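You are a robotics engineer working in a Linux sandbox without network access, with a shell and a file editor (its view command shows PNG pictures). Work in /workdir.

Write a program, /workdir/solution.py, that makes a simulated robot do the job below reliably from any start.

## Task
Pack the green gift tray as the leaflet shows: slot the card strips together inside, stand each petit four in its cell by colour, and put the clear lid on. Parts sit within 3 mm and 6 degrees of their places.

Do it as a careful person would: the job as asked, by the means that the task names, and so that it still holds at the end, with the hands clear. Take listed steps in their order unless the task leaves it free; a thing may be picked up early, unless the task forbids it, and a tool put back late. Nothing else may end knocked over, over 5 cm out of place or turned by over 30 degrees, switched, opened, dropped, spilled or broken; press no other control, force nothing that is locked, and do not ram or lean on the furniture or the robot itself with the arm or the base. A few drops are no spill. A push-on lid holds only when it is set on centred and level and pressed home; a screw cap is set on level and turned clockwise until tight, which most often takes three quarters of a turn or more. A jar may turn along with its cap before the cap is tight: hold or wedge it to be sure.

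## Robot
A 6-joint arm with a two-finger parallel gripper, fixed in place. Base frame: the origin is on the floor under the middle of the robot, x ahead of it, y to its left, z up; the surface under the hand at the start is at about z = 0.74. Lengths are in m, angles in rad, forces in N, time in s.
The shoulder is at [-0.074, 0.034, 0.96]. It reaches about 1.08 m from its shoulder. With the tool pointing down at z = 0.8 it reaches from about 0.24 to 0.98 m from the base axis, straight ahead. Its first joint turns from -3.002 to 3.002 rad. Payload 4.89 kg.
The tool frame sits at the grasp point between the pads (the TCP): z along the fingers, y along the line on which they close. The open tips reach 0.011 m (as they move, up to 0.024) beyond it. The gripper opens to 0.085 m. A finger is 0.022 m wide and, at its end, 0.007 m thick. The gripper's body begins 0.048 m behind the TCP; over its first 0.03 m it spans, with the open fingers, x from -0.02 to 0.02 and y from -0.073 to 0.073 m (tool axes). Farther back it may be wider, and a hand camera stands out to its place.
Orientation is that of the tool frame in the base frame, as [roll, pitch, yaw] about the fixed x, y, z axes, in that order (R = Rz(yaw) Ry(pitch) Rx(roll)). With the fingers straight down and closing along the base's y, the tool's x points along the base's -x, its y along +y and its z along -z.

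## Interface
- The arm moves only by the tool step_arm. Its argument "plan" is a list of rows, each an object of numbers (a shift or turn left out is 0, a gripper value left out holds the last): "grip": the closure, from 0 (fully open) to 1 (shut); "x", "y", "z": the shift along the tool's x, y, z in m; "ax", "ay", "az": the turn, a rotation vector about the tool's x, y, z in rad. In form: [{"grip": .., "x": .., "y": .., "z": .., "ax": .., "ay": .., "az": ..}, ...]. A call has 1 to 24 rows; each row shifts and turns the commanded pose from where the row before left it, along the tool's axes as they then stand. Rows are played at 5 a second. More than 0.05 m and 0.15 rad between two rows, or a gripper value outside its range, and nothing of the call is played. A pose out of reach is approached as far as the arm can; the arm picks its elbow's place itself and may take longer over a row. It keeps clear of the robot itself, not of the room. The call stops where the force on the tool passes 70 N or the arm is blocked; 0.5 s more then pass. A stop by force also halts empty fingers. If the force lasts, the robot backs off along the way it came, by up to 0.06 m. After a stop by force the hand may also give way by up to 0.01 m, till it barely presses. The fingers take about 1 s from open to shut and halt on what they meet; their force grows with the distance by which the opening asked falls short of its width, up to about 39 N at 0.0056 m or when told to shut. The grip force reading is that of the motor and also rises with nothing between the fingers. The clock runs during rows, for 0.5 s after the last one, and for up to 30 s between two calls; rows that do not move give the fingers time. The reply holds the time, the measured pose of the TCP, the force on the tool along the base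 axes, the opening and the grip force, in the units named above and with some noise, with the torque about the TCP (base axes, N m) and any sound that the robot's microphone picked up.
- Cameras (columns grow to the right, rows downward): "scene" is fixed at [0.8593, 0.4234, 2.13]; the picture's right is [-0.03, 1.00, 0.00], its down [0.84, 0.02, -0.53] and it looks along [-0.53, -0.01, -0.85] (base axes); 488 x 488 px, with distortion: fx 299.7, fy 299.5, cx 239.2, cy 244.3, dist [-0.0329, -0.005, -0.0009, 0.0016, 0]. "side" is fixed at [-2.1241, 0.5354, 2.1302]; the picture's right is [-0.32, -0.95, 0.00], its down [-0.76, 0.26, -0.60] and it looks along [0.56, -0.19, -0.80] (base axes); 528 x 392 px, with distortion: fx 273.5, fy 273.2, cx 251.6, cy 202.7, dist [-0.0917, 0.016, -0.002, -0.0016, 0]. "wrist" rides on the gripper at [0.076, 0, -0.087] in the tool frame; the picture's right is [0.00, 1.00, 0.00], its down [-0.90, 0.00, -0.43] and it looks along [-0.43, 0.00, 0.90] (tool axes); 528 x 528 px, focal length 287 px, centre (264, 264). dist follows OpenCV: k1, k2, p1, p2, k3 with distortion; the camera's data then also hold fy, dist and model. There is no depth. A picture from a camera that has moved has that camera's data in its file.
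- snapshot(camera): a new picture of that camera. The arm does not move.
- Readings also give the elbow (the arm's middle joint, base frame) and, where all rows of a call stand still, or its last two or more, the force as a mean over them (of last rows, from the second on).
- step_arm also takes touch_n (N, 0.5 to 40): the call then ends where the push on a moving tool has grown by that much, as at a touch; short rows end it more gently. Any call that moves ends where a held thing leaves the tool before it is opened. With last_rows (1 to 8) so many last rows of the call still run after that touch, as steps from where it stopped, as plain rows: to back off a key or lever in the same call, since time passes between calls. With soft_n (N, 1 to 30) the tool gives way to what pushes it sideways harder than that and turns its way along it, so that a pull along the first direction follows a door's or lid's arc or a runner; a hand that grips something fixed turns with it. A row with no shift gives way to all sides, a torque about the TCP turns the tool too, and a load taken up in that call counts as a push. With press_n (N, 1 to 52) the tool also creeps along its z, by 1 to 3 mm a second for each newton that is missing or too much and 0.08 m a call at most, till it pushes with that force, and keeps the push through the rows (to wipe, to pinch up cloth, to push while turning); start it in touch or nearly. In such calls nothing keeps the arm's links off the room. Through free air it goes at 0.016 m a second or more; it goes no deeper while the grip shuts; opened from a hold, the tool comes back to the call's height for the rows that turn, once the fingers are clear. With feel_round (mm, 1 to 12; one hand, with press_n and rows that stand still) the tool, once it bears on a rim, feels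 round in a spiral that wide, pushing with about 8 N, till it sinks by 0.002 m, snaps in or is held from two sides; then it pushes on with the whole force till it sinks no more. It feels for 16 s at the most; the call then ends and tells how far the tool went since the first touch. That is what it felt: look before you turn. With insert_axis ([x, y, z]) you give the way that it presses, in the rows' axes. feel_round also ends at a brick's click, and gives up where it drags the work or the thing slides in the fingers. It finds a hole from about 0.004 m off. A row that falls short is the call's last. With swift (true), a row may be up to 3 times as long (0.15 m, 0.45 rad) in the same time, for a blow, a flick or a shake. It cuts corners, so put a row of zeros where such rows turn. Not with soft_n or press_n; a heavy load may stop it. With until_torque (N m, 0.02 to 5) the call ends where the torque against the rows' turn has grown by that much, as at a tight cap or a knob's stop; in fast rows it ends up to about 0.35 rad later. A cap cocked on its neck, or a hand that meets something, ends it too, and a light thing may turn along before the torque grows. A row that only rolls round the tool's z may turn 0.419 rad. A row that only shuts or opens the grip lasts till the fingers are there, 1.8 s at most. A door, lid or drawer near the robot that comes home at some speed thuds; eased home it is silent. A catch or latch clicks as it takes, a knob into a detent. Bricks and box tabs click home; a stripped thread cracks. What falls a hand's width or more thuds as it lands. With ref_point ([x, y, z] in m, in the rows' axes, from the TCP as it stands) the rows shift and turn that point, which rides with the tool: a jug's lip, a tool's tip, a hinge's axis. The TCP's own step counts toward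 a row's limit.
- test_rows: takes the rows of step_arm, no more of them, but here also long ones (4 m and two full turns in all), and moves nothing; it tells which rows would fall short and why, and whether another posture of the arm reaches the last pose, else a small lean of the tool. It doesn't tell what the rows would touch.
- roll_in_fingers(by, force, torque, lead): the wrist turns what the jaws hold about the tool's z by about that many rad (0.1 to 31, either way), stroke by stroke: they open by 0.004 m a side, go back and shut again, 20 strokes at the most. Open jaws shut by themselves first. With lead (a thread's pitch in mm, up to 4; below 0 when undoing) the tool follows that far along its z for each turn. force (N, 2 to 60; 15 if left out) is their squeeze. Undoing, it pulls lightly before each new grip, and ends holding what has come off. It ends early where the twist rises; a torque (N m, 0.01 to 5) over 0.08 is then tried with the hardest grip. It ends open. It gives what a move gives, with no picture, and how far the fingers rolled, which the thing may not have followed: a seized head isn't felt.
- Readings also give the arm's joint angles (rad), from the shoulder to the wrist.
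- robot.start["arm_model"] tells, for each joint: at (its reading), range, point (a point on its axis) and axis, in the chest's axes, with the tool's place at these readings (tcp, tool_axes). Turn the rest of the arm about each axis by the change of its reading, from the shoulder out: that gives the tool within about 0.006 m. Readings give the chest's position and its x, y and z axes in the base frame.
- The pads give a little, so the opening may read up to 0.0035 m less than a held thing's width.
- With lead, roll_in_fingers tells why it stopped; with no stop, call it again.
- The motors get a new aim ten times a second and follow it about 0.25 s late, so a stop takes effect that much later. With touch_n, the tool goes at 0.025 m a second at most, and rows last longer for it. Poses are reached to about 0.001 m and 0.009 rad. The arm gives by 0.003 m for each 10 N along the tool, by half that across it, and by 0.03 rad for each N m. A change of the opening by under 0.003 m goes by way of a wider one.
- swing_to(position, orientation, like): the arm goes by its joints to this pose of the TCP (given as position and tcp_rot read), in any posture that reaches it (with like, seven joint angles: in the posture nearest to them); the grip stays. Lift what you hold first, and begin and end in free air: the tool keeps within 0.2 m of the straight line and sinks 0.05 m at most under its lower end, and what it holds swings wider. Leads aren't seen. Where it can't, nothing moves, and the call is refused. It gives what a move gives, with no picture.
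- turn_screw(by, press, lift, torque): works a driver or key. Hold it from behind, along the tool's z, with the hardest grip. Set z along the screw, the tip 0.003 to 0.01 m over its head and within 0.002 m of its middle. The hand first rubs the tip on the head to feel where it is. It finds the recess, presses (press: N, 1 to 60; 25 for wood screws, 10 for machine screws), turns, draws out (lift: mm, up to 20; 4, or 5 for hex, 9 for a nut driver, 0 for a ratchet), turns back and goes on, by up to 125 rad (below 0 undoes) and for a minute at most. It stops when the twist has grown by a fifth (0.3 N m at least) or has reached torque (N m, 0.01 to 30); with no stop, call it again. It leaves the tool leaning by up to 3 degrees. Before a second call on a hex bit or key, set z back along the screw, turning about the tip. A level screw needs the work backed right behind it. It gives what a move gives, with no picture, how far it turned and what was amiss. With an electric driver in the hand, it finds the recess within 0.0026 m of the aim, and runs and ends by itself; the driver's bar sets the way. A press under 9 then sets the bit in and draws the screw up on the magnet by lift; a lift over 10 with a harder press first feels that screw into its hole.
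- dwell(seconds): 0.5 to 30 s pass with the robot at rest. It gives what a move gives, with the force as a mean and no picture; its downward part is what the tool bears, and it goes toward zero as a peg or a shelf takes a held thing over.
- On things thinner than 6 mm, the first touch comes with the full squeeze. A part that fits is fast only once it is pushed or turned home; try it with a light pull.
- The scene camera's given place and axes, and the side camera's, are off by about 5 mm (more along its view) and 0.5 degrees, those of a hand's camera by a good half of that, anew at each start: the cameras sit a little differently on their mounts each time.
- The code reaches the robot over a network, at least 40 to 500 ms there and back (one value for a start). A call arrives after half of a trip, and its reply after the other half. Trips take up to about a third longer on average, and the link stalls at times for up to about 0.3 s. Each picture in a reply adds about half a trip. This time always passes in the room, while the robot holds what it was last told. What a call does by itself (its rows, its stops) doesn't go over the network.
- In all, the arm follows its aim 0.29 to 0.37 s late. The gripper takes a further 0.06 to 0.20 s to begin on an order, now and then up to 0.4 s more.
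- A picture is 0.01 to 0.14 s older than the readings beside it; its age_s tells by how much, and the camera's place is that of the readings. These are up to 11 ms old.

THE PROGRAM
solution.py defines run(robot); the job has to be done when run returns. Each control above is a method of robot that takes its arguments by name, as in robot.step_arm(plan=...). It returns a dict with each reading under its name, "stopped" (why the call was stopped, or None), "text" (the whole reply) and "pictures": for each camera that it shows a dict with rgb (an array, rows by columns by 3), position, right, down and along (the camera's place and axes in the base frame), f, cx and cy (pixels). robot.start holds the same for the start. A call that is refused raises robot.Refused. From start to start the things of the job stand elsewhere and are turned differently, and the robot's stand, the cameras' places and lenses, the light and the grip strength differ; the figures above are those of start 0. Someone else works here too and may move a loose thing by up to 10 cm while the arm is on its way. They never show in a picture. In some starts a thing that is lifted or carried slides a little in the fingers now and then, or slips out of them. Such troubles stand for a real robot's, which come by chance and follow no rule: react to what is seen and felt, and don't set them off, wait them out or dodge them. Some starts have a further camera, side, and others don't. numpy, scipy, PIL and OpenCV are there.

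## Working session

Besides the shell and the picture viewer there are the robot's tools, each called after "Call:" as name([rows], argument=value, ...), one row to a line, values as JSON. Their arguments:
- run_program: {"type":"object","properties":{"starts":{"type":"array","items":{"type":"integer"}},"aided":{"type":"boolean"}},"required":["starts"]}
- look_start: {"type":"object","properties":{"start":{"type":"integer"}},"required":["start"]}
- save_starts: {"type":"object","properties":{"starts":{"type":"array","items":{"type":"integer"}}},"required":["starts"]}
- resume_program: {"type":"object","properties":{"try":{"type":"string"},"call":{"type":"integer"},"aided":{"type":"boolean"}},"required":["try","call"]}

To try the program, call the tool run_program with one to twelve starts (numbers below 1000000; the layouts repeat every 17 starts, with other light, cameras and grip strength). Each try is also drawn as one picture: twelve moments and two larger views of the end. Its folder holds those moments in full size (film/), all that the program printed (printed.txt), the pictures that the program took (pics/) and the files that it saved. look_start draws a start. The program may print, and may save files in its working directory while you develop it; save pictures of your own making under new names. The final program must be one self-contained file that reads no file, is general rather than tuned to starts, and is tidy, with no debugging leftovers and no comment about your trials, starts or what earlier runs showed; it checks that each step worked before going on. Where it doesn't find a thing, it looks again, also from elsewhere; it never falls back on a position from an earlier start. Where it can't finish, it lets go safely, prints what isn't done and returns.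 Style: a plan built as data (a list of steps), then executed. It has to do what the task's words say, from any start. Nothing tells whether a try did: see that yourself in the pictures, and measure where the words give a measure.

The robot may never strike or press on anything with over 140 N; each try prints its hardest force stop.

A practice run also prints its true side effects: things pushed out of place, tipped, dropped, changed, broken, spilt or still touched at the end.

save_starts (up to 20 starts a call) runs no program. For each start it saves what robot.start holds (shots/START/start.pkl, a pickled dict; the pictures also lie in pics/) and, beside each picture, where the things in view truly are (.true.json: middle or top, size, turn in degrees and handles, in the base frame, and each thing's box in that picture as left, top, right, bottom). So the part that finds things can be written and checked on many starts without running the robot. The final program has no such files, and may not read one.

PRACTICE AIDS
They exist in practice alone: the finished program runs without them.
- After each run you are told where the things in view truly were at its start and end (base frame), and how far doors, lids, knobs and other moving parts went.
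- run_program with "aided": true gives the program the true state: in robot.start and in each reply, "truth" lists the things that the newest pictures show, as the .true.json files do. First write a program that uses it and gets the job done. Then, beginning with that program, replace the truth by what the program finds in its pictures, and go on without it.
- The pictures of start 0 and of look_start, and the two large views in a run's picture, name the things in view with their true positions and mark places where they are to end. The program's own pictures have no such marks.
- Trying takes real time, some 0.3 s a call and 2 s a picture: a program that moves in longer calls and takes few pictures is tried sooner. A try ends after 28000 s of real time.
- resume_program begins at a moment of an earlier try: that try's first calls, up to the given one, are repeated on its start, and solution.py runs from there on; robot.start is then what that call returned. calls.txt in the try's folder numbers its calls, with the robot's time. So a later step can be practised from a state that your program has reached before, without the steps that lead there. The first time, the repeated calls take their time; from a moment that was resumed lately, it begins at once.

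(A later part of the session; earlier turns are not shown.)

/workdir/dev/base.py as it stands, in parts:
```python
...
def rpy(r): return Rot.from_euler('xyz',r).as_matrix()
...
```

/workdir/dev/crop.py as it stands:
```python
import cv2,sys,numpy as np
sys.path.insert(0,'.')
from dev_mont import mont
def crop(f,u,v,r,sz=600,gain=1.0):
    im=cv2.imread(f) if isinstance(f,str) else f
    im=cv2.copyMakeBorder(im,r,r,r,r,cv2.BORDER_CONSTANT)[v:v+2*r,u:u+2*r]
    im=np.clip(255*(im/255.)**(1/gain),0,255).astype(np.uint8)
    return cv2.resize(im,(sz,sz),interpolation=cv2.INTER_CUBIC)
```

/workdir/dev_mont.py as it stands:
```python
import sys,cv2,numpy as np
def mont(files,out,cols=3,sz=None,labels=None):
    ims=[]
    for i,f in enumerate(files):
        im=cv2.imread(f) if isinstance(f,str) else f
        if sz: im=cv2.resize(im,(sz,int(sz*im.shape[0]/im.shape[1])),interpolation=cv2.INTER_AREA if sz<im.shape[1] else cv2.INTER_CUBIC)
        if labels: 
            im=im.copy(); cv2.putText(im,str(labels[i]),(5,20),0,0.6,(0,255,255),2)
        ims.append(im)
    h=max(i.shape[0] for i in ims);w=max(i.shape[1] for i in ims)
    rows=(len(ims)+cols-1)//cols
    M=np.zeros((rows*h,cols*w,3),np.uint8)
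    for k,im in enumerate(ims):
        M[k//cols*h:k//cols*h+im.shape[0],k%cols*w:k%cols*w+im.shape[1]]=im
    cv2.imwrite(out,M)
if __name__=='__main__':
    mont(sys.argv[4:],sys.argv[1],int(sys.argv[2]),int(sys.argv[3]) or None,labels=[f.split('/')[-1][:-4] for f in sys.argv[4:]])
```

```bash
cd /workdir; R=$(ls -d runs/005*); python3 dev_mont.py v/a.png 3 0 $R/short_?.png; python3 -c "
import sys;sys.path.insert(0,'dev')
from base import *
np.set_printoptions(suppress=True,linewidth=200)
log,am=pickle.load(open('$R/log.pkl','rb'))
for t,p,R,m,r,q in log: print(t,np.round((p-log[0][1])*1e3,1),np.round((m-p)*1e3,1),np.round(Rot.from_matrix(rpy(r)@R.T).as_rotvec()*1e3).astype(int),np.round((np.array(q)-log[0][5])*1e3).astype(int)[[0,1,3,4,5,6]])
"
```

```text
 [0. 0. 0.] [ 1.4  2.2 -1.2] [-1 -1 -1] [0 0 0 0 0 0]
ax0 [0.4 0.  0. ] [ 0.7  1.1 -1.2] [-1 -1 -1] [-1 -2  4  2  0  0]
ax0 [0.8 0.  0. ] [ 0.3  1.2 -1.2] [-1 -1 -1] [-1 -2  2  0  0  0]
ax0 [1.2 0.  0. ] [-0.1  1.2 -1.2] [-1 -1 -1] [-1 -2  2  0  0  0]
ax0 [1.6 0.  0. ] [ 0.5  0.7 -0.2] [-1 -1 -1] [-3 -2  0 -2  0 -2]
ax0 [2. 0. 0.] [ 0.7  0.4 -0.1] [-1 -1 -1] [-3 -2 -1 -2  0 -3]
ax0 [2.4 0.  0. ] [ 0.4  0.3 -0.2] [-1 -1 -1] [-3 -2 -1 -2  0 -3]
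ax0 [2.8 0.  0. ] [ 0.   0.3 -0.1] [-1 -1 -1] [-3 -2 -1 -2  0 -3]
ax0 [3.2 0.  0. ] [ 0.7  0.  -0.2] [-1 -1 -1] [-5  0 -3 -4  0 -5]
ax0 [3.6 0.  0. ] [ 0.3  0.1 -0.2] [-1 -1 -1] [-5  0 -3 -2  0 -5]
ax0 [4. 0. 0.] [ 0.3  0.8 -0.2] [-1 -1 -1] [-3  1 -5 -4  0 -3]
ax0 [4.4 0.  0. ] [ 0.6  0.2 -0.1] [-1 -1 -1] [-5  3 -7 -4  0 -5]
ax0 [4.8 0.  0. ] [ 0.1  0.2 -0.1] [-1 -1 -1] [-5  3 -7 -4  0 -5]
ax0 [5.2 0.  0. ] [ 0.9 -0.2 -0.1] [-1 -1 -1] [-7  5 -8 -4  0 -7]
ax0 [5.6 0.  0. ] [ 0.7  0.9 -0.3] [-1 -1 -1] [ -5   7 -10  -4   0  -5]
ax0 [5.2 0.  0. ] [ 1.1  0.8 -0.2] [-1 -1 -1] [ -5   7 -10  -4   0  -5]
ax0 [4.8 0.  0. ] [ 1.3 -0.2  0. ] [-1 -1 -1] [-7  3 -8 -4  0 -7]
ax0 [4.4 0.  0. ] [0.6 0.1 0.1] [-1 -1 -1] [-5  3 -7 -4  0 -5]
ax0 [4. 0. 0.] [1.1 0.1 0.1] [-1 -1 -1] [-5  3 -7 -4  0 -5]
ax0 [3.6 0.  0. ] [0.7 0.7 0.1] [-1 -1 -1] [-3  1 -5 -4  0 -3]
ax0 [3.2 0.  0. ] [1.1 0.6 0.1] [-1 -1 -1] [-3  1 -5 -4  0 -3]
ax0 [2.8 0.  0. ] [0.  0.4 1. ] [-1 -1 -1] [-3 -2 -3 -5  0 -3]
ax0 [2.4 0.  0. ] [0.6 0.2 0.1] [-1 -1 -1] [-3 -2 -1 -4  0 -3]
ax0 [2. 0. 0.] [ 0.2  0.9 -0.2] [-1 -1 -1] [-1 -2  0 -2  0 -2]
ax0 [1.6 0.  0. ] [ 0.6  0.9 -0.2] [-1 -1 -1] [-3 -2  0 -2  0 -2]
ax0 [1.2 0.  0. ] [ 1.   0.9 -0.2] [-1 -1 -1] [-1 -2  0 -2  0 -2]
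ax0 [0.8 0.  0. ] [ 0.7 -0.1  0. ] [-1 -1 -1] [-3 -4  2 -2  0 -3]
ax0 [0.4 0.  0. ] [0.1 0.2 0. ] [-1 -1 -1] [-1 -6  4 -2  0 -2]
ax0 [-0.  0.  0.] [-0.2  0.8 -0.1] [-1 -1 -1] [-1 -7  6 -2  0  0]
ax1 [-0.   0.4  0. ] [-0.1  0.4  0. ] [-1 -1 -1] [-1 -7  4 -2  0  0]
ax1 [-0.   0.8  0. ] [-0.1  0.   0. ] [-1 -1 -1] [-1 -7  4 -2  0  0]
ax1 [-0.   1.2  0. ] [0.1 0.5 0.3] [-1 -1 -1] [ 0 -6  2 -2  0  0]
ax1 [-0.   1.6  0. ] [0.1 0.1 0.2] [-1 -1 -1] [ 0 -6  2 -2  0  0]
ax1 [-0.  2.  0.] [0.7 0.6 0.3] [-1 -1 -1] [ 2 -2  0 -4  0  2]
ax1 [-0.   2.4  0. ] [0.6 0.2 0.2] [-1 -1 -1] [ 2 -2  0 -4  0  2]
ax1 [-0.   2.8  0. ] [-0.3  0.4  0.2] [-1 -1 -1] [ 4 -4  0 -2  0  4]
ax1 [-0.   3.2  0. ] [-0.2 -0.   0.2] [-1 -1 -1] [ 4 -4  0 -4  0  4]
ax1 [-0.   3.6  0. ] [0.1 0.3 0.1] [-1 -1 -1] [ 6 -2 -1 -4  0  5]
ax1 [-0.  4.  0.] [-0.2  1.5  0.1] [-1 -1 -1] [ 7  0 -3 -4  0  7]
ax1 [-0.   4.4  0. ] [-0.2  1.1  0.1] [-1 -1 -1] [ 7  0 -3 -4  0  7]
ax1 [-0.   4.8  0. ] [0.3 1.4 0.2] [-1 -1 -1] [ 9  1 -5 -4  0  9]
ax1 [-0.   5.2  0. ] [0.3 0.8 0.3] [-1 -1 -1] [ 9  0 -5 -4  0  9]
ax1 [-0.   5.6  0. ] [-0.4  1.6  0.2] [-1 -1 -1] [11  1 -7 -4  0 11]
ax1 [-0.   5.2  0. ] [0.2 0.9 0.4] [-1 -1 -1] [ 9  0 -5 -4  0  9]
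ax1 [-0.   4.8  0. ] [0.2 1.3 0.4] [-1 -1 -1] [ 9  0 -5 -4  0  9]
ax1 [-0.   4.4  0. ] [-0.4  0.7  0.2] [-1 -1 -1] [ 7 -2 -1 -4  0  7]
ax1 [-0.  4.  0.] [-0.3  1.1  0.2] [-1 -1 -1] [ 7 -2 -3 -4  0  7]
ax1 [-0.   3.6  0. ] [0.4 0.3 0.2] [-1 -1 -1] [ 4 -2 -1 -4  0  5]
ax1 [-0.   3.2  0. ] [0.4 0.9 0.1] [-1 -1 -1] [ 6 -2 -1 -4  0  5]
ax1 [-0.   2.8  0. ] [-0.1  0.1  0.1] [-1 -1 -1] [ 4 -4  0 -4  0  4]
ax1 [-0.   2.4  0. ] [0.  0.5 0.1] [-1 -1 -1] [ 4 -4  0 -4  0  4]
ax1 [-0.  2.  0.] [0.  0.9 0.1] [-1 -1 -1] [ 4 -4  0 -4  0  4]
ax1 [-0.   1.6  0. ] [0.1 0.2 0.5] [-1 -1 -1] [ 0 -6  2 -4  0  0]
ax1 [-0.   1.2  0. ] [0.1 0.6 0.5] [-1 -1 -1] [ 0 -6  2 -4  0  2]
ax1 [-0.   0.8  0. ] [ 0.6  0.  -0.4] [-1 -1 -1] [-1 -6  4  0  0 -2]
ax1 [-0.   0.4  0. ] [ 0.6  0.4 -0.5] [-1 -1 -1] [-1 -4  4  0  0 -2]
ax1 [-0.  0.  0.] [0.4 0.  0.2] [-1 -1 -1] [-3 -7  4 -2  0 -2]
ax2 [-0.   0.   0.4] [ 0.4  0.  -0.3] [-1 -1 -1] [-3 -7  4 -2  0 -2]
ax2 [-0.   0.   0.8] [0.2 0.  0.4] [-1 -1 -1] [-3 -7  4 -5  0 -2]
ax2 [-0.   0.   1.2] [0.2 0.  0. ] [-1 -1 -1] [-3 -7  4 -5  0 -2]
ax2 [-0.   0.   1.6] [ 0.2  0.  -0.4] [-1 -1 -1] [-3 -7  4 -5  0 -2]
ax2 [-0.  0.  2.] [ 0.2 -0.2  0.3] [-1 -1 -1] [-3 -9  2 -7  0 -2]
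ax2 [-0.   0.   2.4] [ 0.2 -0.2 -0.1] [-1 -1 -1] [-3 -9  2 -7  0 -2]
ax2 [-0.   0.   2.8] [ 0.2 -0.2 -0.5] [-1 -1 -1] [-3 -9  2 -7  0 -2]
ax2 [-0.   0.   3.2] [ 0.4 -0.1 -0.1] [-1 -1 -1] [ -3 -11   0 -11   0  -2]
ax2 [-0.   0.   3.6] [ 0.4 -0.1 -0.5] [-1 -1 -1] [ -3 -11   0 -11   0  -2]
ax2 [-0.  0.  4.] [ 0.4  0.  -0.9] [-1 -1 -1] [ -3 -11   0 -11   0  -2]
ax2 [-0.   0.   4.4] [ 0.2  0.1 -0.2] [-1 -1 -1] [ -3 -11  -1 -12   0  -2]
ax2 [-0.   0.   4.8] [ 0.2  0.1 -0.6] [-1 -1 -1] [ -3 -11  -1 -12   0  -2]
ax2 [-0.   0.   5.2] [0.7 0.9 0. ] [-1 -1 -1] [ -1 -11  -5 -16   0  -2]
ax2 [-0.   0.   5.6] [ 0.4  0.2 -0.4] [-1 -1 -1] [ -3 -13  -3 -16   0  -2]
ax2 [-0.   0.   5.2] [0.4 0.3 0. ] [-1 -1 -1] [ -3 -13  -3 -16   0  -2]
ax2 [-0.   0.   4.8] [0.3 0.3 0.4] [-1 -1 -1] [ -3 -13  -3 -16   0  -2]
ax2 [-0.   0.   4.4] [ 0.4  0.1 -0.1] [-1 -1 -1] [ -3 -11  -1 -12   0  -2]
ax2 [-0.  0.  4.] [0.3 0.1 0.3] [-1 -1 -1] [ -3 -11  -1 -12   0  -2]
ax2 [-0.   0.   3.6] [0.4 0.1 0.7] [-1 -1 -1] [ -3 -11  -1 -12   0  -2]
ax2 [-0.   0.   3.2] [ 0.4  0.  -0.1] [-1 -1 -1] [ -3 -11   0 -11   0  -2]
ax2 [-0.   0.   2.8] [0.4 0.  0.3] [-1 -1 -1] [ -3 -11   0 -11   0  -2]
ax2 [-0.   0.   2.4] [ 0.2  0.1 -0.2] [-1 -1 -1] [-3 -9  0 -7  0 -2]
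ax2 [-0.  0.  2.] [0.2 0.1 0.3] [-1 -1 -1] [-3 -9  0 -7  0 -2]
ax2 [-0.   0.   1.6] [0.2 0.1 0.7] [-1 -1 -1] [-3 -9  0 -7  0 -2]
ax2 [-0.   0.   1.2] [0.3 0.1 0.1] [-1 -1 -1] [-3 -7  2 -5  0 -2]
ax2 [-0.   0.   0.8] [0.4 0.1 0.5] [-1 -1 -1] [-3 -7  2 -5  0 -2]
ax2 [-0.   0.   0.4] [-0.3 -0.7 -0.2] [-1 -1 -1] [-3 -9  7 -2  0 -3]
ax2 [-0.  0.  0.] [-0.2 -0.7  0.3] [-1 -1 -1] [-3 -9  7 -2  0 -3]
yaw [-0.  0.  0.] [-0.2 -0.6  0.3] [-1 -1 -3] [-3 -9  7 -2  0 -3]
yaw [-0.  0.  0.] [0.3 0.2 0.3] [-1 -1 -4] [-1 -7  4 -2  0 -2]
yaw [-0.  0.  0.] [0.3 0.2 0.3] [-1 -1  4] [ -1  -7   4  -2   0 -10]
yaw [-0.  0.  0.] [0.3 0.2 0.3] [-1 -1  3] [ -1  -7   4  -2   0 -10]
yaw [-0.  0.  0.] [ 0.4  0.2 -0.6] [-1 -1  1] [ -1  -6   6   0   0 -10]
yaw [-0.  0.  0.] [ 0.4  0.2 -0.5] [-1 -1  0] [ -1  -6   6   0   0 -10]
yaw [-0.  0.  0.] [0.3 0.1 0.3] [-1 -1 -2] [ -1  -7   4  -2   0 -10]
yaw [-0.  0.  0.] [-0.7  0.7  0.4] [-1 -1 -3] [-1 -7  6 -2  0 -9]
yaw [-0.  0.  0.] [-0.7  0.7  0.4] [-1 -1 -2] [-1 -7  6 -2  0 -9]
yaw [-0.  0.  0.] [-0.7  0.6  0.4] [-1 -1  0] [-1 -7  6 -2  0 -9]
yaw [-0.  0.  0.] [-0.7  0.6  0.4] [-1 -1  1] [-1 -7  6 -2  0 -9]
yaw [-0.  0.  0.] [0.5 0.2 0.4] [-1 -1  3] [ -1  -7   4  -4   0 -10]
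yaw [-0.  0.  0.] [0.3 0.4 0.4] [-1 -1  4] [ -1  -7   4  -4   0 -10]
yaw [-0.  0.  0.] [-0.5 -0.5  0.5] [-1 -1  6] [ -3  -9   7  -2   0 -12]
yaw [-0.  0.  0.] [-0.5 -0.5  0.5] [-1 -1 -3] [-3 -9  7 -2  0 -2]
yaw [-0.  0.  0.] [ 0.   0.5 -0.5] [-1 -1 -1] [-1 -6  6  0  0 -2]
z [ -0.   0. -10.] [-0.2 -0.3 -0.6] [-1 -1 -1] [-3  5 21 26  0 -3]
z [ -0.   0. -20.] [-0.1  0.   0. ] [-1 -1 -1] [-3 17 34 52  0 -2]
z [ -0.   0. -30.] [ 0.7 -0.7  0.4] [-1 -1 -1] [-5 31 46 77  0 -3]
z [ -0.   0. -40.] [ 0.4 -0.3 -0.5] [-1 -1 -1] [ -3  47  60 106   0  -3]
z [ -0.   0. -50.] [ 0.6 -0.4 -0.5] [-1 -1 -1] [ -3  61  72 133   0  -3]
z [ -0.   0. -60.] [ 0.6 -0.5 -0.2] [-1 -1 -1] [ -3  76  82 159   0  -3]
z [ -0.   0. -70.] [0.  0.3 0.4] [-1 -1 -1] [ -1  90  93 185   0  -2]
z [ -0.   0. -80.] [-0.1  0.3  0.1] [-1 -1 -1] [ -1 108 103 213   0  -2]
z [ -0.   0. -70.] [-0.3  0.4 -0.6] [-1 -1 -1] [ -1  92  95 188   0  -2]
z [ -0.   0. -60.] [-0.1  0.4 -0.5] [-1 -1 -1] [ -1  76  84 161   0  -2]
z [ -0.   0. -50.] [ 0.8 -0.3 -0.3] [-1 -1 -1] [ -3  61  70 133   0  -3]
z [ -0.   0. -40.] [ 0.9 -0.2 -0.6] [-1 -1 -1] [ -3  47  58 106   0  -3]
z [ -0.   0. -30.] [-0.1 -0.4 -0.8] [-1 -1 -1] [-3 31 49 82  0 -3]
z [ -0.   0. -20.] [ 0.4  0.3 -0.7] [-1 -1 -1] [-1 19 34 54  0 -2]
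z [ -0.   0. -10.] [-0.4 -0.5 -0.4] [-1 -1 -1] [-3  5 21 26  0 -3]
z [-0.  0.  0.] [ 0.   0.1 -1.4] [-1 -1 -1] [-1 -6  7  2  0 -2]
z [ -0.   0. -10.] [ 0.   0.2 -0.8] [-1 -1 -1] [-1  7 20 28  0 -2]
z [ -0.   0. -20.] [ 0.7  1.1 -0.9] [-1 -1 -1] [-1 22 32 54  0  0]
z [ -0.   0. -30.] [-0.1  0.4 -0.8] [-1 -1 -1] [-1 33 48 80  0 -2]
z [ -0.   0. -40.] [ 0.2  0.5 -0.9] [-1 -1 -1] [ -1  48  60 108   0  -2]
z [ -0.   0. -50.] [-0.3 -0.4 -1.5] [-1 -1 -1] [ -3  61  75 136   0  -3]
z [ -0.   0. -60.] [-0.3 -0.3 -0.6] [-1 -1 -1] [ -3  76  84 161   0  -3]
z [ -0.   0. -70.] [ 0.4  0.4 -0.5] [-1 -1 -1] [ -1  94  93 187   0  -2]
z [ -0.   0. -80.] [0.3 0.5 0.2] [-1 -1 -1] [ -1 109 103 211   0  -2]
z [ -0.   0. -70.] [0.5 0.4 0.5] [-1 -1 -1] [ -1  92  93 185   0  -2]
z [ -0.   0. -60.] [ 0.3  0.5 -0.6] [-1 -1 -1] [ -1  76  82 159   0  -2]
z [ -0.   0. -50.] [0.  0.4 0. ] [-1 -1 -1] [ -1  61  72 133   0  -2]
z [ -0.   0. -40.] [ 0.1  0.5 -0.2] [-1 -1 -1] [ -1  47  60 106   0  -2]
z [ -0.   0. -30.] [0.  0.3 0.1] [-1 -1 -1] [-1 31 46 79  0 -2]
z [ -0.   0. -20.] [0.5 1.2 0.3] [-1 -1 -1] [ 0 20 30 51  0  0]
z [ -0.   0. -10.] [ 0.6  0.  -0.3] [-1 -1 -1] [-3  7 20 26  0 -3]
z [-0.  0.  0.] [ 0.5  0.  -0.2] [-1 -1 -1] [-3 -6  4 -2  0 -2]
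z [ -0.   0. -10.] [ 0.9  0.8 -0.5] [-1 -1 -1] [-1  8 16 26  0 -2]
z [ -0.   0. -20.] [ 0.   0.3 -0.6] [-1 -1 -1] [-1 19 34 54  0 -2]
z [ -0.   0. -30.] [ 0.2  0.4 -0.4] [-1 -1 -1] [-1 33 48 80  0 -2]
z [ -0.   0. -40.] [ 0.3  0.3 -0.3] [-1 -1 -1] [ -1  47  60 106   0  -2]
z [ -0.   0. -50.] [ 0.4  0.4 -0.5] [-1 -1 -1] [ -1  62  72 133   0  -2]
z [ -0.   0. -60.] [ 0.7  1.5 -0.6] [-1 -1 -1] [  0  80  79 159   0   0]
z [ -0.   0. -70.] [ 0.2  0.4 -0.6] [-1 -1 -1] [ -1  94  93 187   0  -2]
z [ -0.   0. -80.] [ 0.4  0.4 -0.2] [-1 -1 -1] [ -1 109 103 213   0  -2]
z [ -0.   0. -70.] [-0.5  1.2  0.1] [-1 -1 -1] [  0  90  95 187   0   0]
z [ -0.   0. -60.] [-0.6  0.8  0.2] [-1 -1 -1] [  0  75  84 159   0   0]
z [ -0.   0. -50.] [-0.1  0.6  0.4] [-1 -1 -1] [ -1  59  72 131   0  -2]
z [ -0.   0. -40.] [-0.4  0.7  0.6] [-1 -1 -1] [ -1  45  60 105   0  -2]
z [ -0.   0. -30.] [ 0.4  0.  -0.2] [-1 -1 -1] [-3 33 46 79  0 -2]
z [ -0.   0. -20.] [-0.4  0.3  0.4] [-1 -1 -1] [-1 17 34 51  0 -2]
z [ -0.   0. -10.] [ 0.2 -0.2  0.8] [-1 -1 -1] [-3  5 20 24  0 -2]
z [-0.  0.  0.] [-0.1  0.   0.1] [-1 -1 -1] [-3 -7  6 -2  0 -2]
```

```bash
cd /workdir; python3 -c "
import sys,glob;sys.path.insert(0,'dev')
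from base import *
np.set_printoptions(suppress=True,linewidth=200)
for f in sorted(glob.glob('runs/004*/*.pkl'))[:30]+['shots/%d/start.pkl'%i for i in range(17)]:
    r=pickle.load(open(f,'rb')); p=r['pictures']['wrist']; R=rpy(r['tcp_rot']); M=np.stack([p['right'],p['down'],p['along']],1)
    N=np.array([[0,1,0],[-0.9025,0,-0.4307],[-0.4307,0,0.9025]]).T
    print(f[-22:],np.round(R.T@(p['position']-r['position'])*1e3,2),np.round(Rot.from_matrix(R.T@M@N.T).as_rotvec()*1e3,1),r['position'],r['tcp_rot'])
"
```

```text
Traceback (most recent call last):
  File "<string>", line 6, in <module>
    r=pickle.load(open(f,'rb')); p=r['pictures']['wrist']; R=rpy(r['tcp_rot']); M=np.stack([p['right'],p['down'],p['along']],1)
                                                                 ~^^^^^^^^^^^
KeyError: 'tcp_rot'
```

View /workdir/v/a.png

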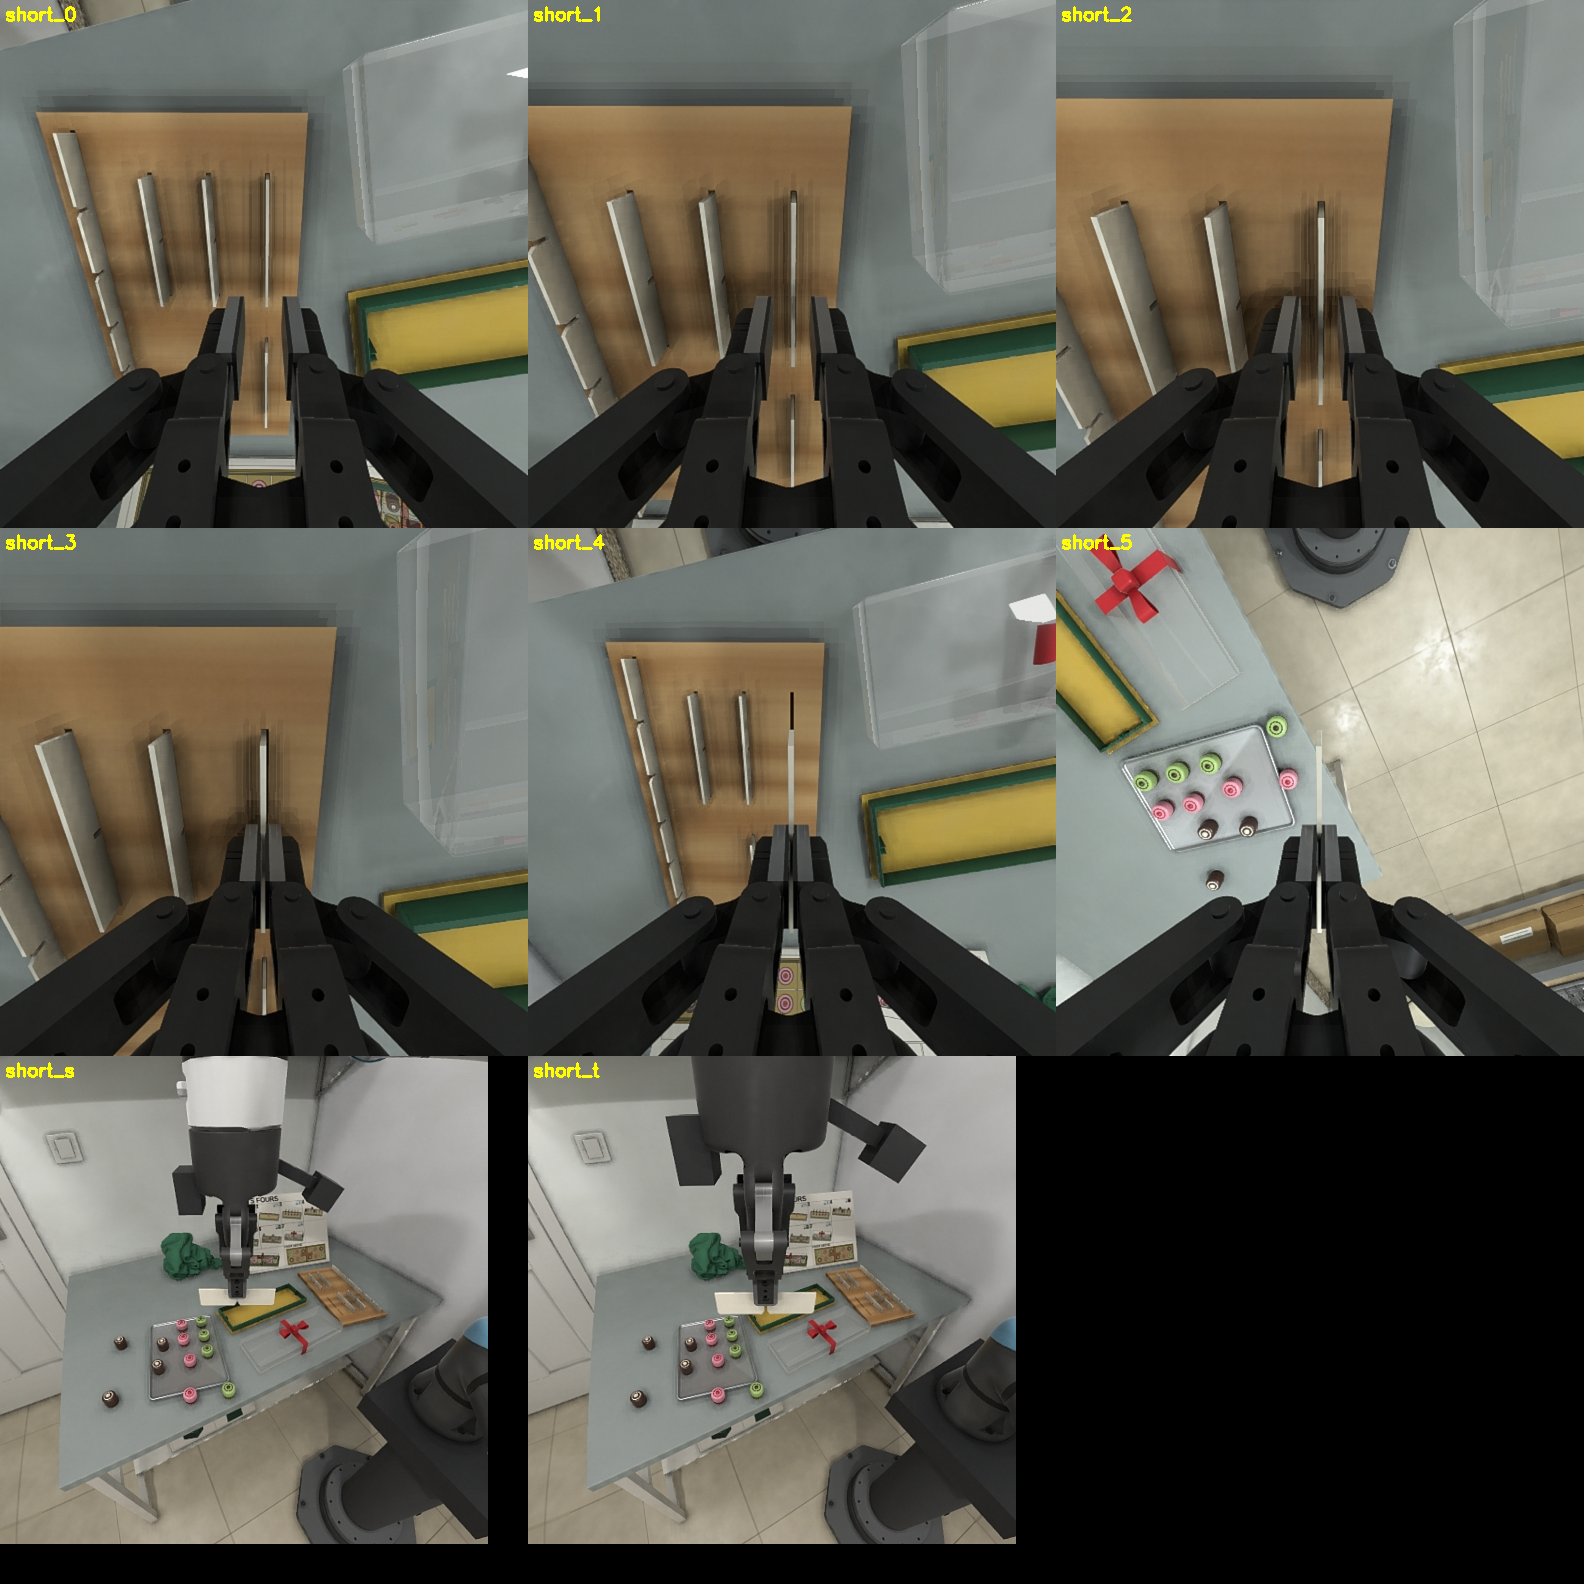

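```bash
cd /workdir; python3 -c "
import sys,glob,re;sys.path.insert(0,'dev')
from base import *
from crop import *
np.set_printoptions(suppress=True,linewidth=200)
L=[l for l in open('runs/004_start15/printed.txt') if l.startswith('go')]
N=np.array([[0,1,0],[-0.9025,0,-0.4307],[-0.4307,0,0.9025]]).T
for k in range(14):
    r=pickle.load(open('runs/004_start15/tray_%02d.pkl'%k,'rb')); p=r['pictures']['wrist']
    if k==0: print({a:b for a,b in r.items() if a!='pictures'})
    pos=np.array(eval(re.search(r'pos (\[.*?\])',L[k]).group(1)))
    M=np.stack([p['right'],p['down'],p['along']],1); R=M@N.T
    print(np.round(R.T@(p['position']-pos)*1e3,2),np.round(np.degrees(Rot.from_matrix(R).as_euler('xyz')),2))
for f in ['shots/%d/start.pkl'%i for i in range(17)]:
    r=pickle.load(open(f,'rb')); p=r['pictures']['wrist']; R=rpy(r['tcp_rot']); M=np.stack([p['right'],p['down'],p['along']],1)
    print(f[-22:],np.round(R.T@(p['position']-r['position'])*1e3,2),np.round(Rot.from_matrix(R.T@M@N.T).as_rotvec()*1e3,1),r['position'],r['tcp_rot'])
R='runs/005_start15/'
mont([crop(R+'short_t.png',238,245,60,900),crop(R+'short_4.png',264,220,40,900),crop(R+'short_4.png',264,390,40,900),crop(R+'short_3.png',264,220,40,900)],'v/a.png',2)
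"
```

```text
{'stopped': None, 'text': 'taken', 'taken': ''}
[ 75.58  -0.79 -86.63] [-179.98   -0.05 -179.97]
[ 75.94  -0.4  -86.68] [-179.99  -24.89 -179.97]
[ 75.89  -0.44 -87.1 ] [ 179.77  -39.88 -179.82]
[ 75.97  -0.98 -86.43] [ 179.92    0.02 -135.14]
[ 77.06  -0.58 -86.73] [179.89   0.09 -90.11]
[ 76.97  -0.76 -86.11] [179.89 -24.88 -89.69]
[ 77.47   0.06 -86.27] [180.   -10.08 -44.89]
[ 77.3    0.51 -86.46] [179.9   -9.93 -20.03]
[ 76.52  -0.79 -86.6 ] [-179.82   10.19 -119.81]
[ 75.78  -0.28 -86.52] [ 179.91   14.92 -179.76]
[ 75.74   0.17 -86.51] [179.83  -0.14 135.26]
[ 75.74   0.36 -86.69] [179.73  -0.16  89.97]
[ 75.79   0.47 -86.91] [179.94 -25.19  90.14]
[ 76.22   0.7  -86.44] [-179.98  -10.13   45.02]
shots/0/start.pkl [ 75.6   -0.42 -86.6 ] [ 1.2 -0.   0.8] [0.0728, 0.5962, 1.0033] [3.141, 0.0, 3.142]
shots/1/start.pkl [ 77.6   -0.42 -86.5 ] [-1.7  1.2  0.8] [0.5411, 0.1469, 1.0002] [3.14, 0.0, -3.141]
shots/2/start.pkl [ 76.9    0.69 -86.6 ] [-0.7 -0.2  0.7] [0.0721, 0.4445, 1.0457] [-3.141, 0.0, -3.141]
shots/3/start.pkl [ 75.5  -0.6 -86.3] [-0.1 -0.   0.5] [-0.057, 0.5278, 0.9766] [3.141, 0.0, -3.141]
shots/4/start.pkl [ 76.3  -0.9 -86.6] [-1.2  0.1 -0.7] [-0.1646, 0.5358, 1.0398] [3.142, 0.0, 3.142]
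shots/5/start.pkl [ 75.5    0.82 -86.6 ] [ 0.4 -1.  -0. ] [0.521, 0.374, 1.0741] [3.142, 0.0, 3.141]
shots/6/start.pkl [ 76.5    1.01 -86.5 ] [1.5 0.3 0.5] [-0.0057, 0.6012, 1.0857] [3.141, 0.0, 3.141]
shots/7/start.pkl [ 75.1   -0.78 -86.8 ] [ 0.4  0.2 -1.4] [0.1931, 0.593, 1.0726] [3.141, 0.0, -3.142]
shots/8/start.pkl [ 75.3   -0.68 -86.7 ] [0.8 0.2 0.2] [0.0928, 0.4895, 1.0742] [3.141, 0.0, -3.142]
shots/9/start.pkl [ 75.6   0.3 -86.7] [-0.5  2.   1.5] [0.5842, 0.2569, 1.0786] [3.142, 0.0, 3.142]
shots/10/start.pkl [ 76.  -1. -87.] [-0.5 -0.8  2.5] [0.2111, 0.5933, 0.9988] [3.142, 0.0, 3.142]
shots/11/start.pkl [ 75.4   0.1 -86.7] [ 1.1  0.9 -1.2] [0.0254, 0.4699, 1.022] [-3.141, 0.0, 3.141]
shots/12/start.pkl [ 77.17   0.81 -86.75] [-1.2 -0.6 -0.3] [-0.1358, 0.4822, 1.0731] [-3.139, -0.002, 3.142]
shots/13/start.pkl [ 76.2  -0.8 -86.6] [-0.2  3.   3.5] [0.6194, 0.1371, 0.9793] [3.142, 0.0, 3.142]
shots/14/start.pkl [ 75.9    0.27 -86.5 ] [ 0.  -0.3  0.2] [0.5522, 0.0969, 1.0408] [-3.142, 0.0, 3.142]
shots/15/start.pkl [ 75.5   -0.52 -86.6 ] [-0.2  1.  -0.2] [0.4774, 0.0252, 0.9794] [-3.141, 0.0, 3.142]
shots/16/start.pkl [ 77.1   -0.68 -86.5 ] [-0.   0.8 -0.3] [0.5215, 0.2055, 1.0484] [3.142, 0.0, 3.141]
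```

View /workdir/v/a.png

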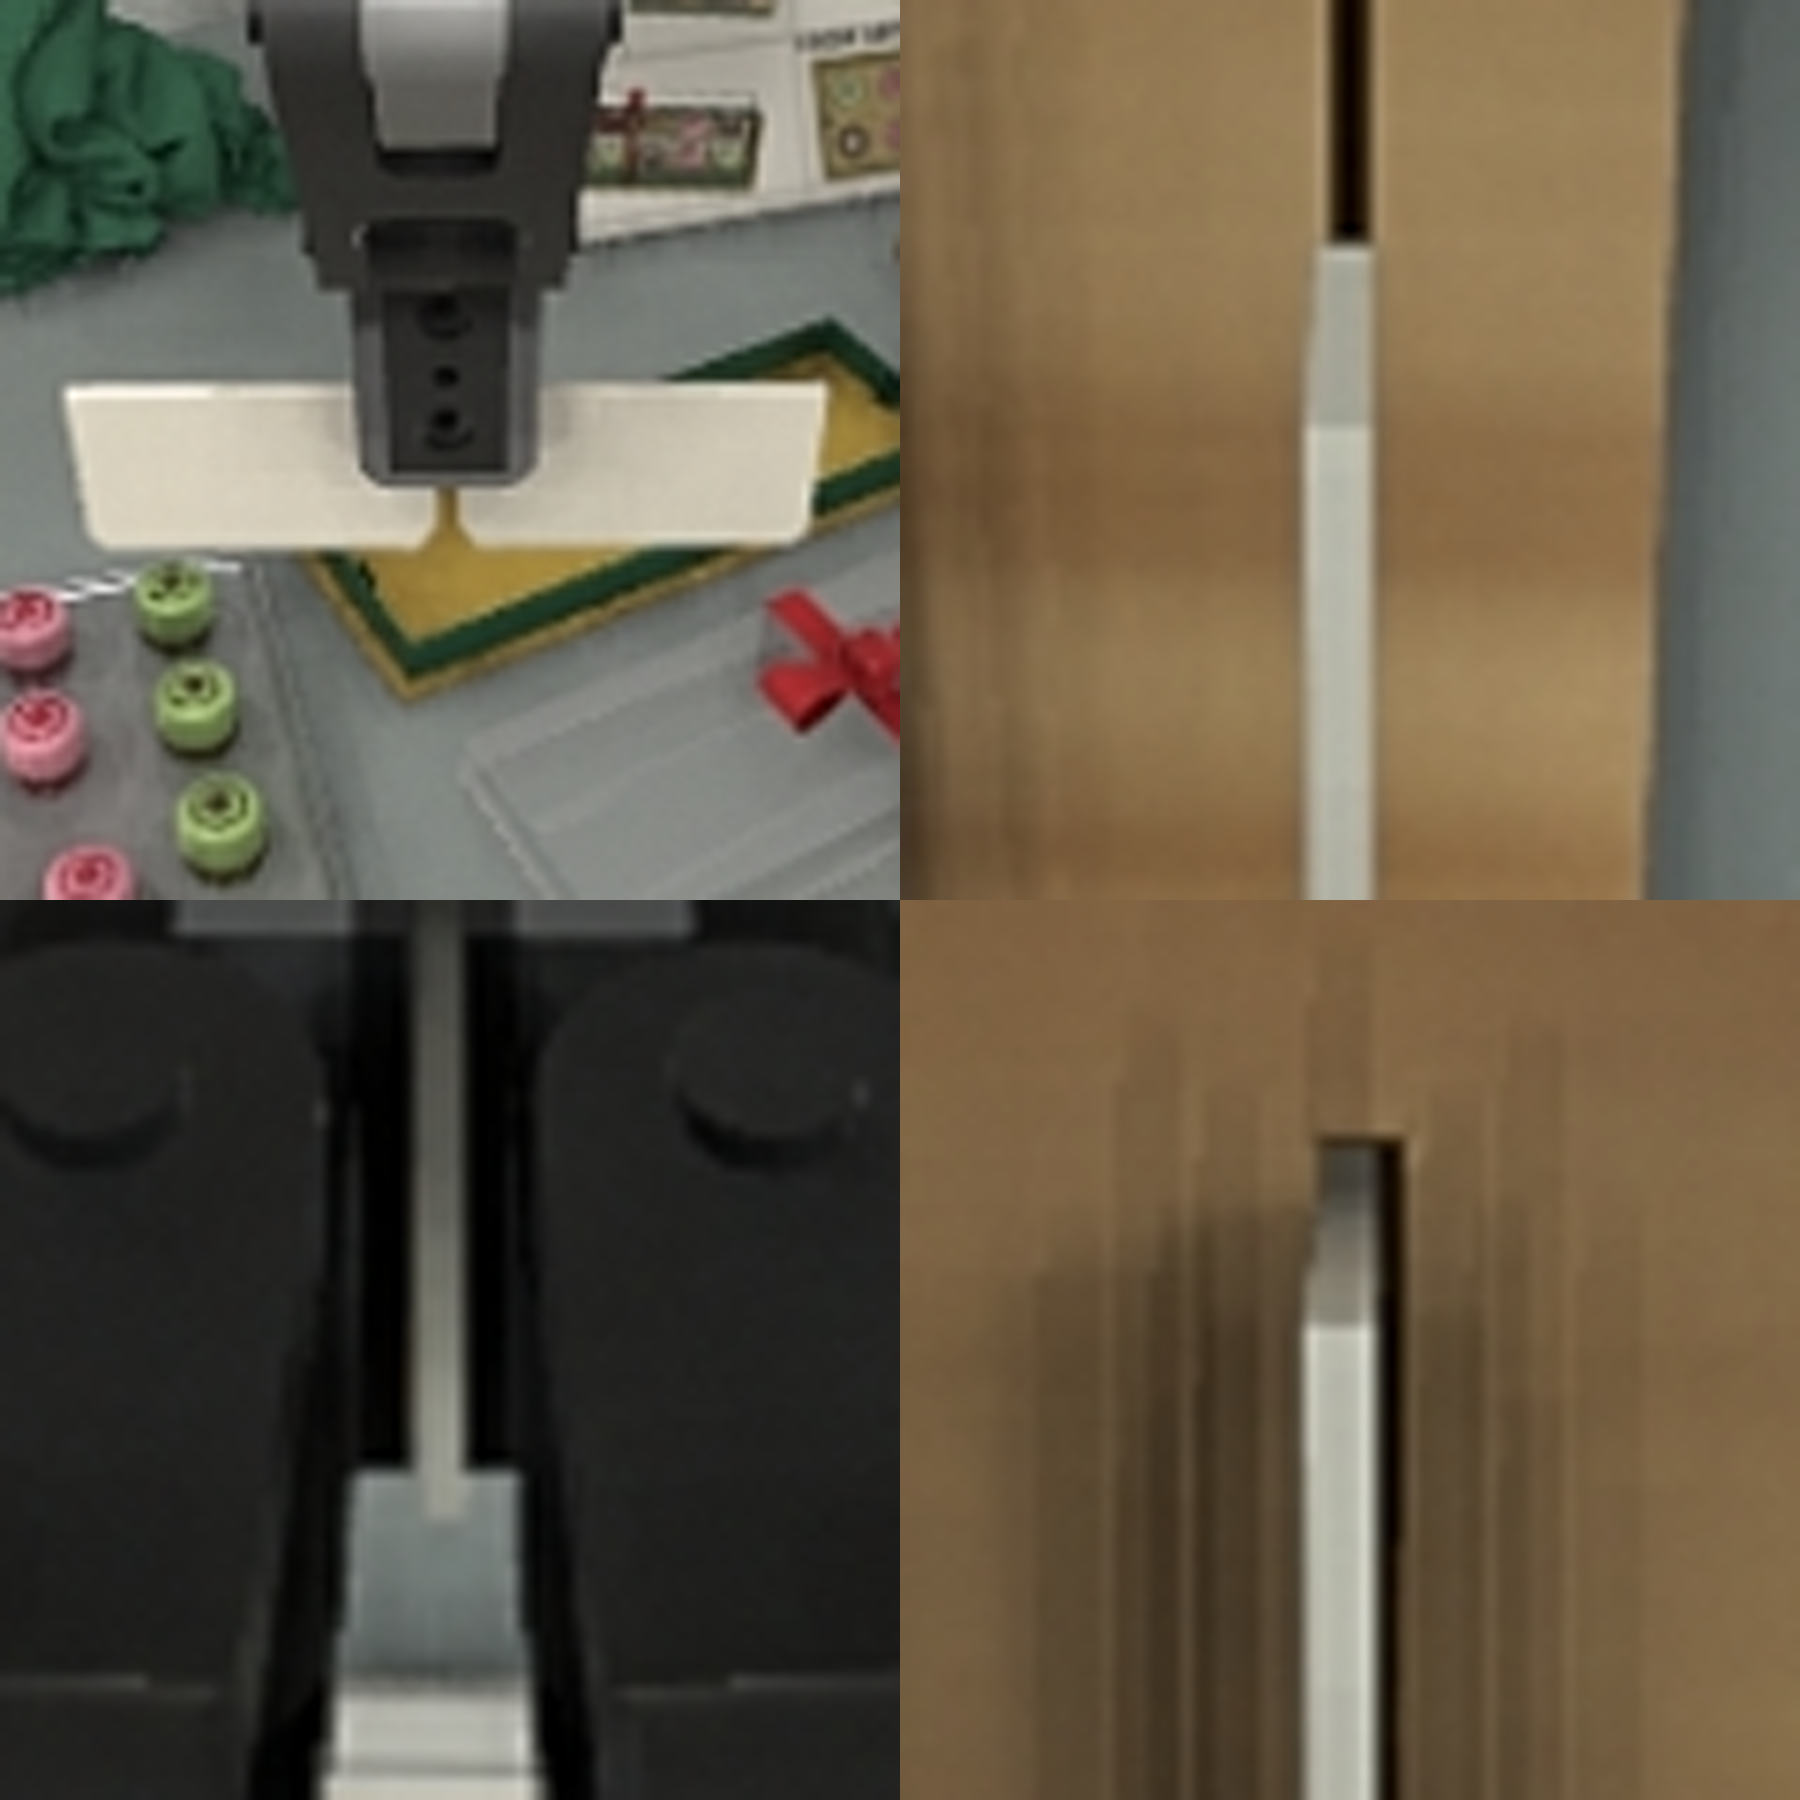

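```bash
cd /workdir; R=runs/004_start15; python3 dev_mont.py v/a.png 3 600 $R/lid_??.png $R/pf_00.png $R/pf_03.png; python3 dev_mont.py v/b.png 3 600 $R/rack_??.png; python3 -c "
import json,glob,numpy as np
for i in range(17):
    P={}
    for f in glob.glob('shots/%d/pics/*.true.json'%i):
        for t in json.load(open(f))['things']:
            if 'petit' in t['name']: P[tuple(t['centre'])]=t['name'][0]
            if 'tray' in t['name']: T=t
    A=np.array(list(P)); c=np.array(T['centre']); y=np.radians(T['yaw']); e=np.array([np.cos(y),np.sin(y),0]); e*=np.sign(e[1]); n=np.array([e[1],-e[0],0])
    D=np.linalg.norm(A[:,None]-A[None],axis=2)+np.eye(len(A))
    print(i,len(A),'rmax %.2f rmin %.2f'%(np.hypot(A[:,0],A[:,1]).max(),np.hypot(A[:,0],A[:,1]).min()),'along %.2f %.2f'%(((A-c)@e).min(),((A-c)@e).max()),'across %.2f %.2f'%(((A-c)@n).min(),((A-c)@n).max()),'mind %.3f'%D.min(),set(A[:,2].tolist()))
"
```

```text
0 11 rmax 0.87 rmin 0.54 along 0.13 0.45 across -0.28 -0.01 mind 0.055 {0.757, 0.761}
1 9 rmax 0.85 rmin 0.59 along 0.20 0.44 across -0.28 -0.07 mind 0.054 {0.757, 0.761}
2 9 rmax 0.95 rmin 0.67 along 0.19 0.52 across -0.38 -0.14 mind 0.059 {0.757, 0.761}
3 9 rmax 0.70 rmin 0.46 along 0.23 0.45 across -0.18 0.01 mind 0.060 {0.761, 0.757}
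4 9 rmax 0.84 rmin 0.55 along 0.19 0.47 across -0.23 -0.03 mind 0.059 {0.757, 0.761}
5 9 rmax 0.82 rmin 0.56 along 0.18 0.46 across -0.26 -0.07 mind 0.050 {0.757, 0.761}
6 9 rmax 0.81 rmin 0.54 along 0.23 0.50 across -0.20 0.01 mind 0.049 {0.757, 0.761}
7 9 rmax 0.66 rmin 0.44 along 0.22 0.49 across -0.22 -0.02 mind 0.059 {0.757, 0.761}
8 9 rmax 0.81 rmin 0.51 along 0.24 0.49 across -0.25 -0.01 mind 0.059 {0.757, 0.761}
9 9 rmax 0.80 rmin 0.47 along 0.21 0.50 across -0.27 -0.05 mind 0.059 {0.757, 0.761}
10 9 rmax 0.96 rmin 0.53 along 0.13 0.54 across -0.27 -0.07 mind 0.057 {0.761, 0.757}
11 9 rmax 0.93 rmin 0.56 along 0.20 0.49 across -0.26 -0.02 mind 0.058 {0.761, 0.757}
12 10 rmax 0.88 rmin 0.53 along 0.23 0.45 across -0.19 0.12 mind 0.059 {0.757, 0.761}
13 9 rmax 0.84 rmin 0.61 along 0.20 0.48 across -0.20 0.00 mind 0.059 {0.757, 0.761}
14 9 rmax 0.95 rmin 0.60 along 0.15 0.47 across -0.26 -0.07 mind 0.059 {0.757, 0.761}
15 9 rmax 0.78 rmin 0.51 along 0.23 0.51 across -0.23 -0.01 mind 0.054 {0.757, 0.761}
16 9 rmax 0.84 rmin 0.51 along 0.21 0.51 across -0.21 0.03 mind 0.059 {0.757, 0.761}
```

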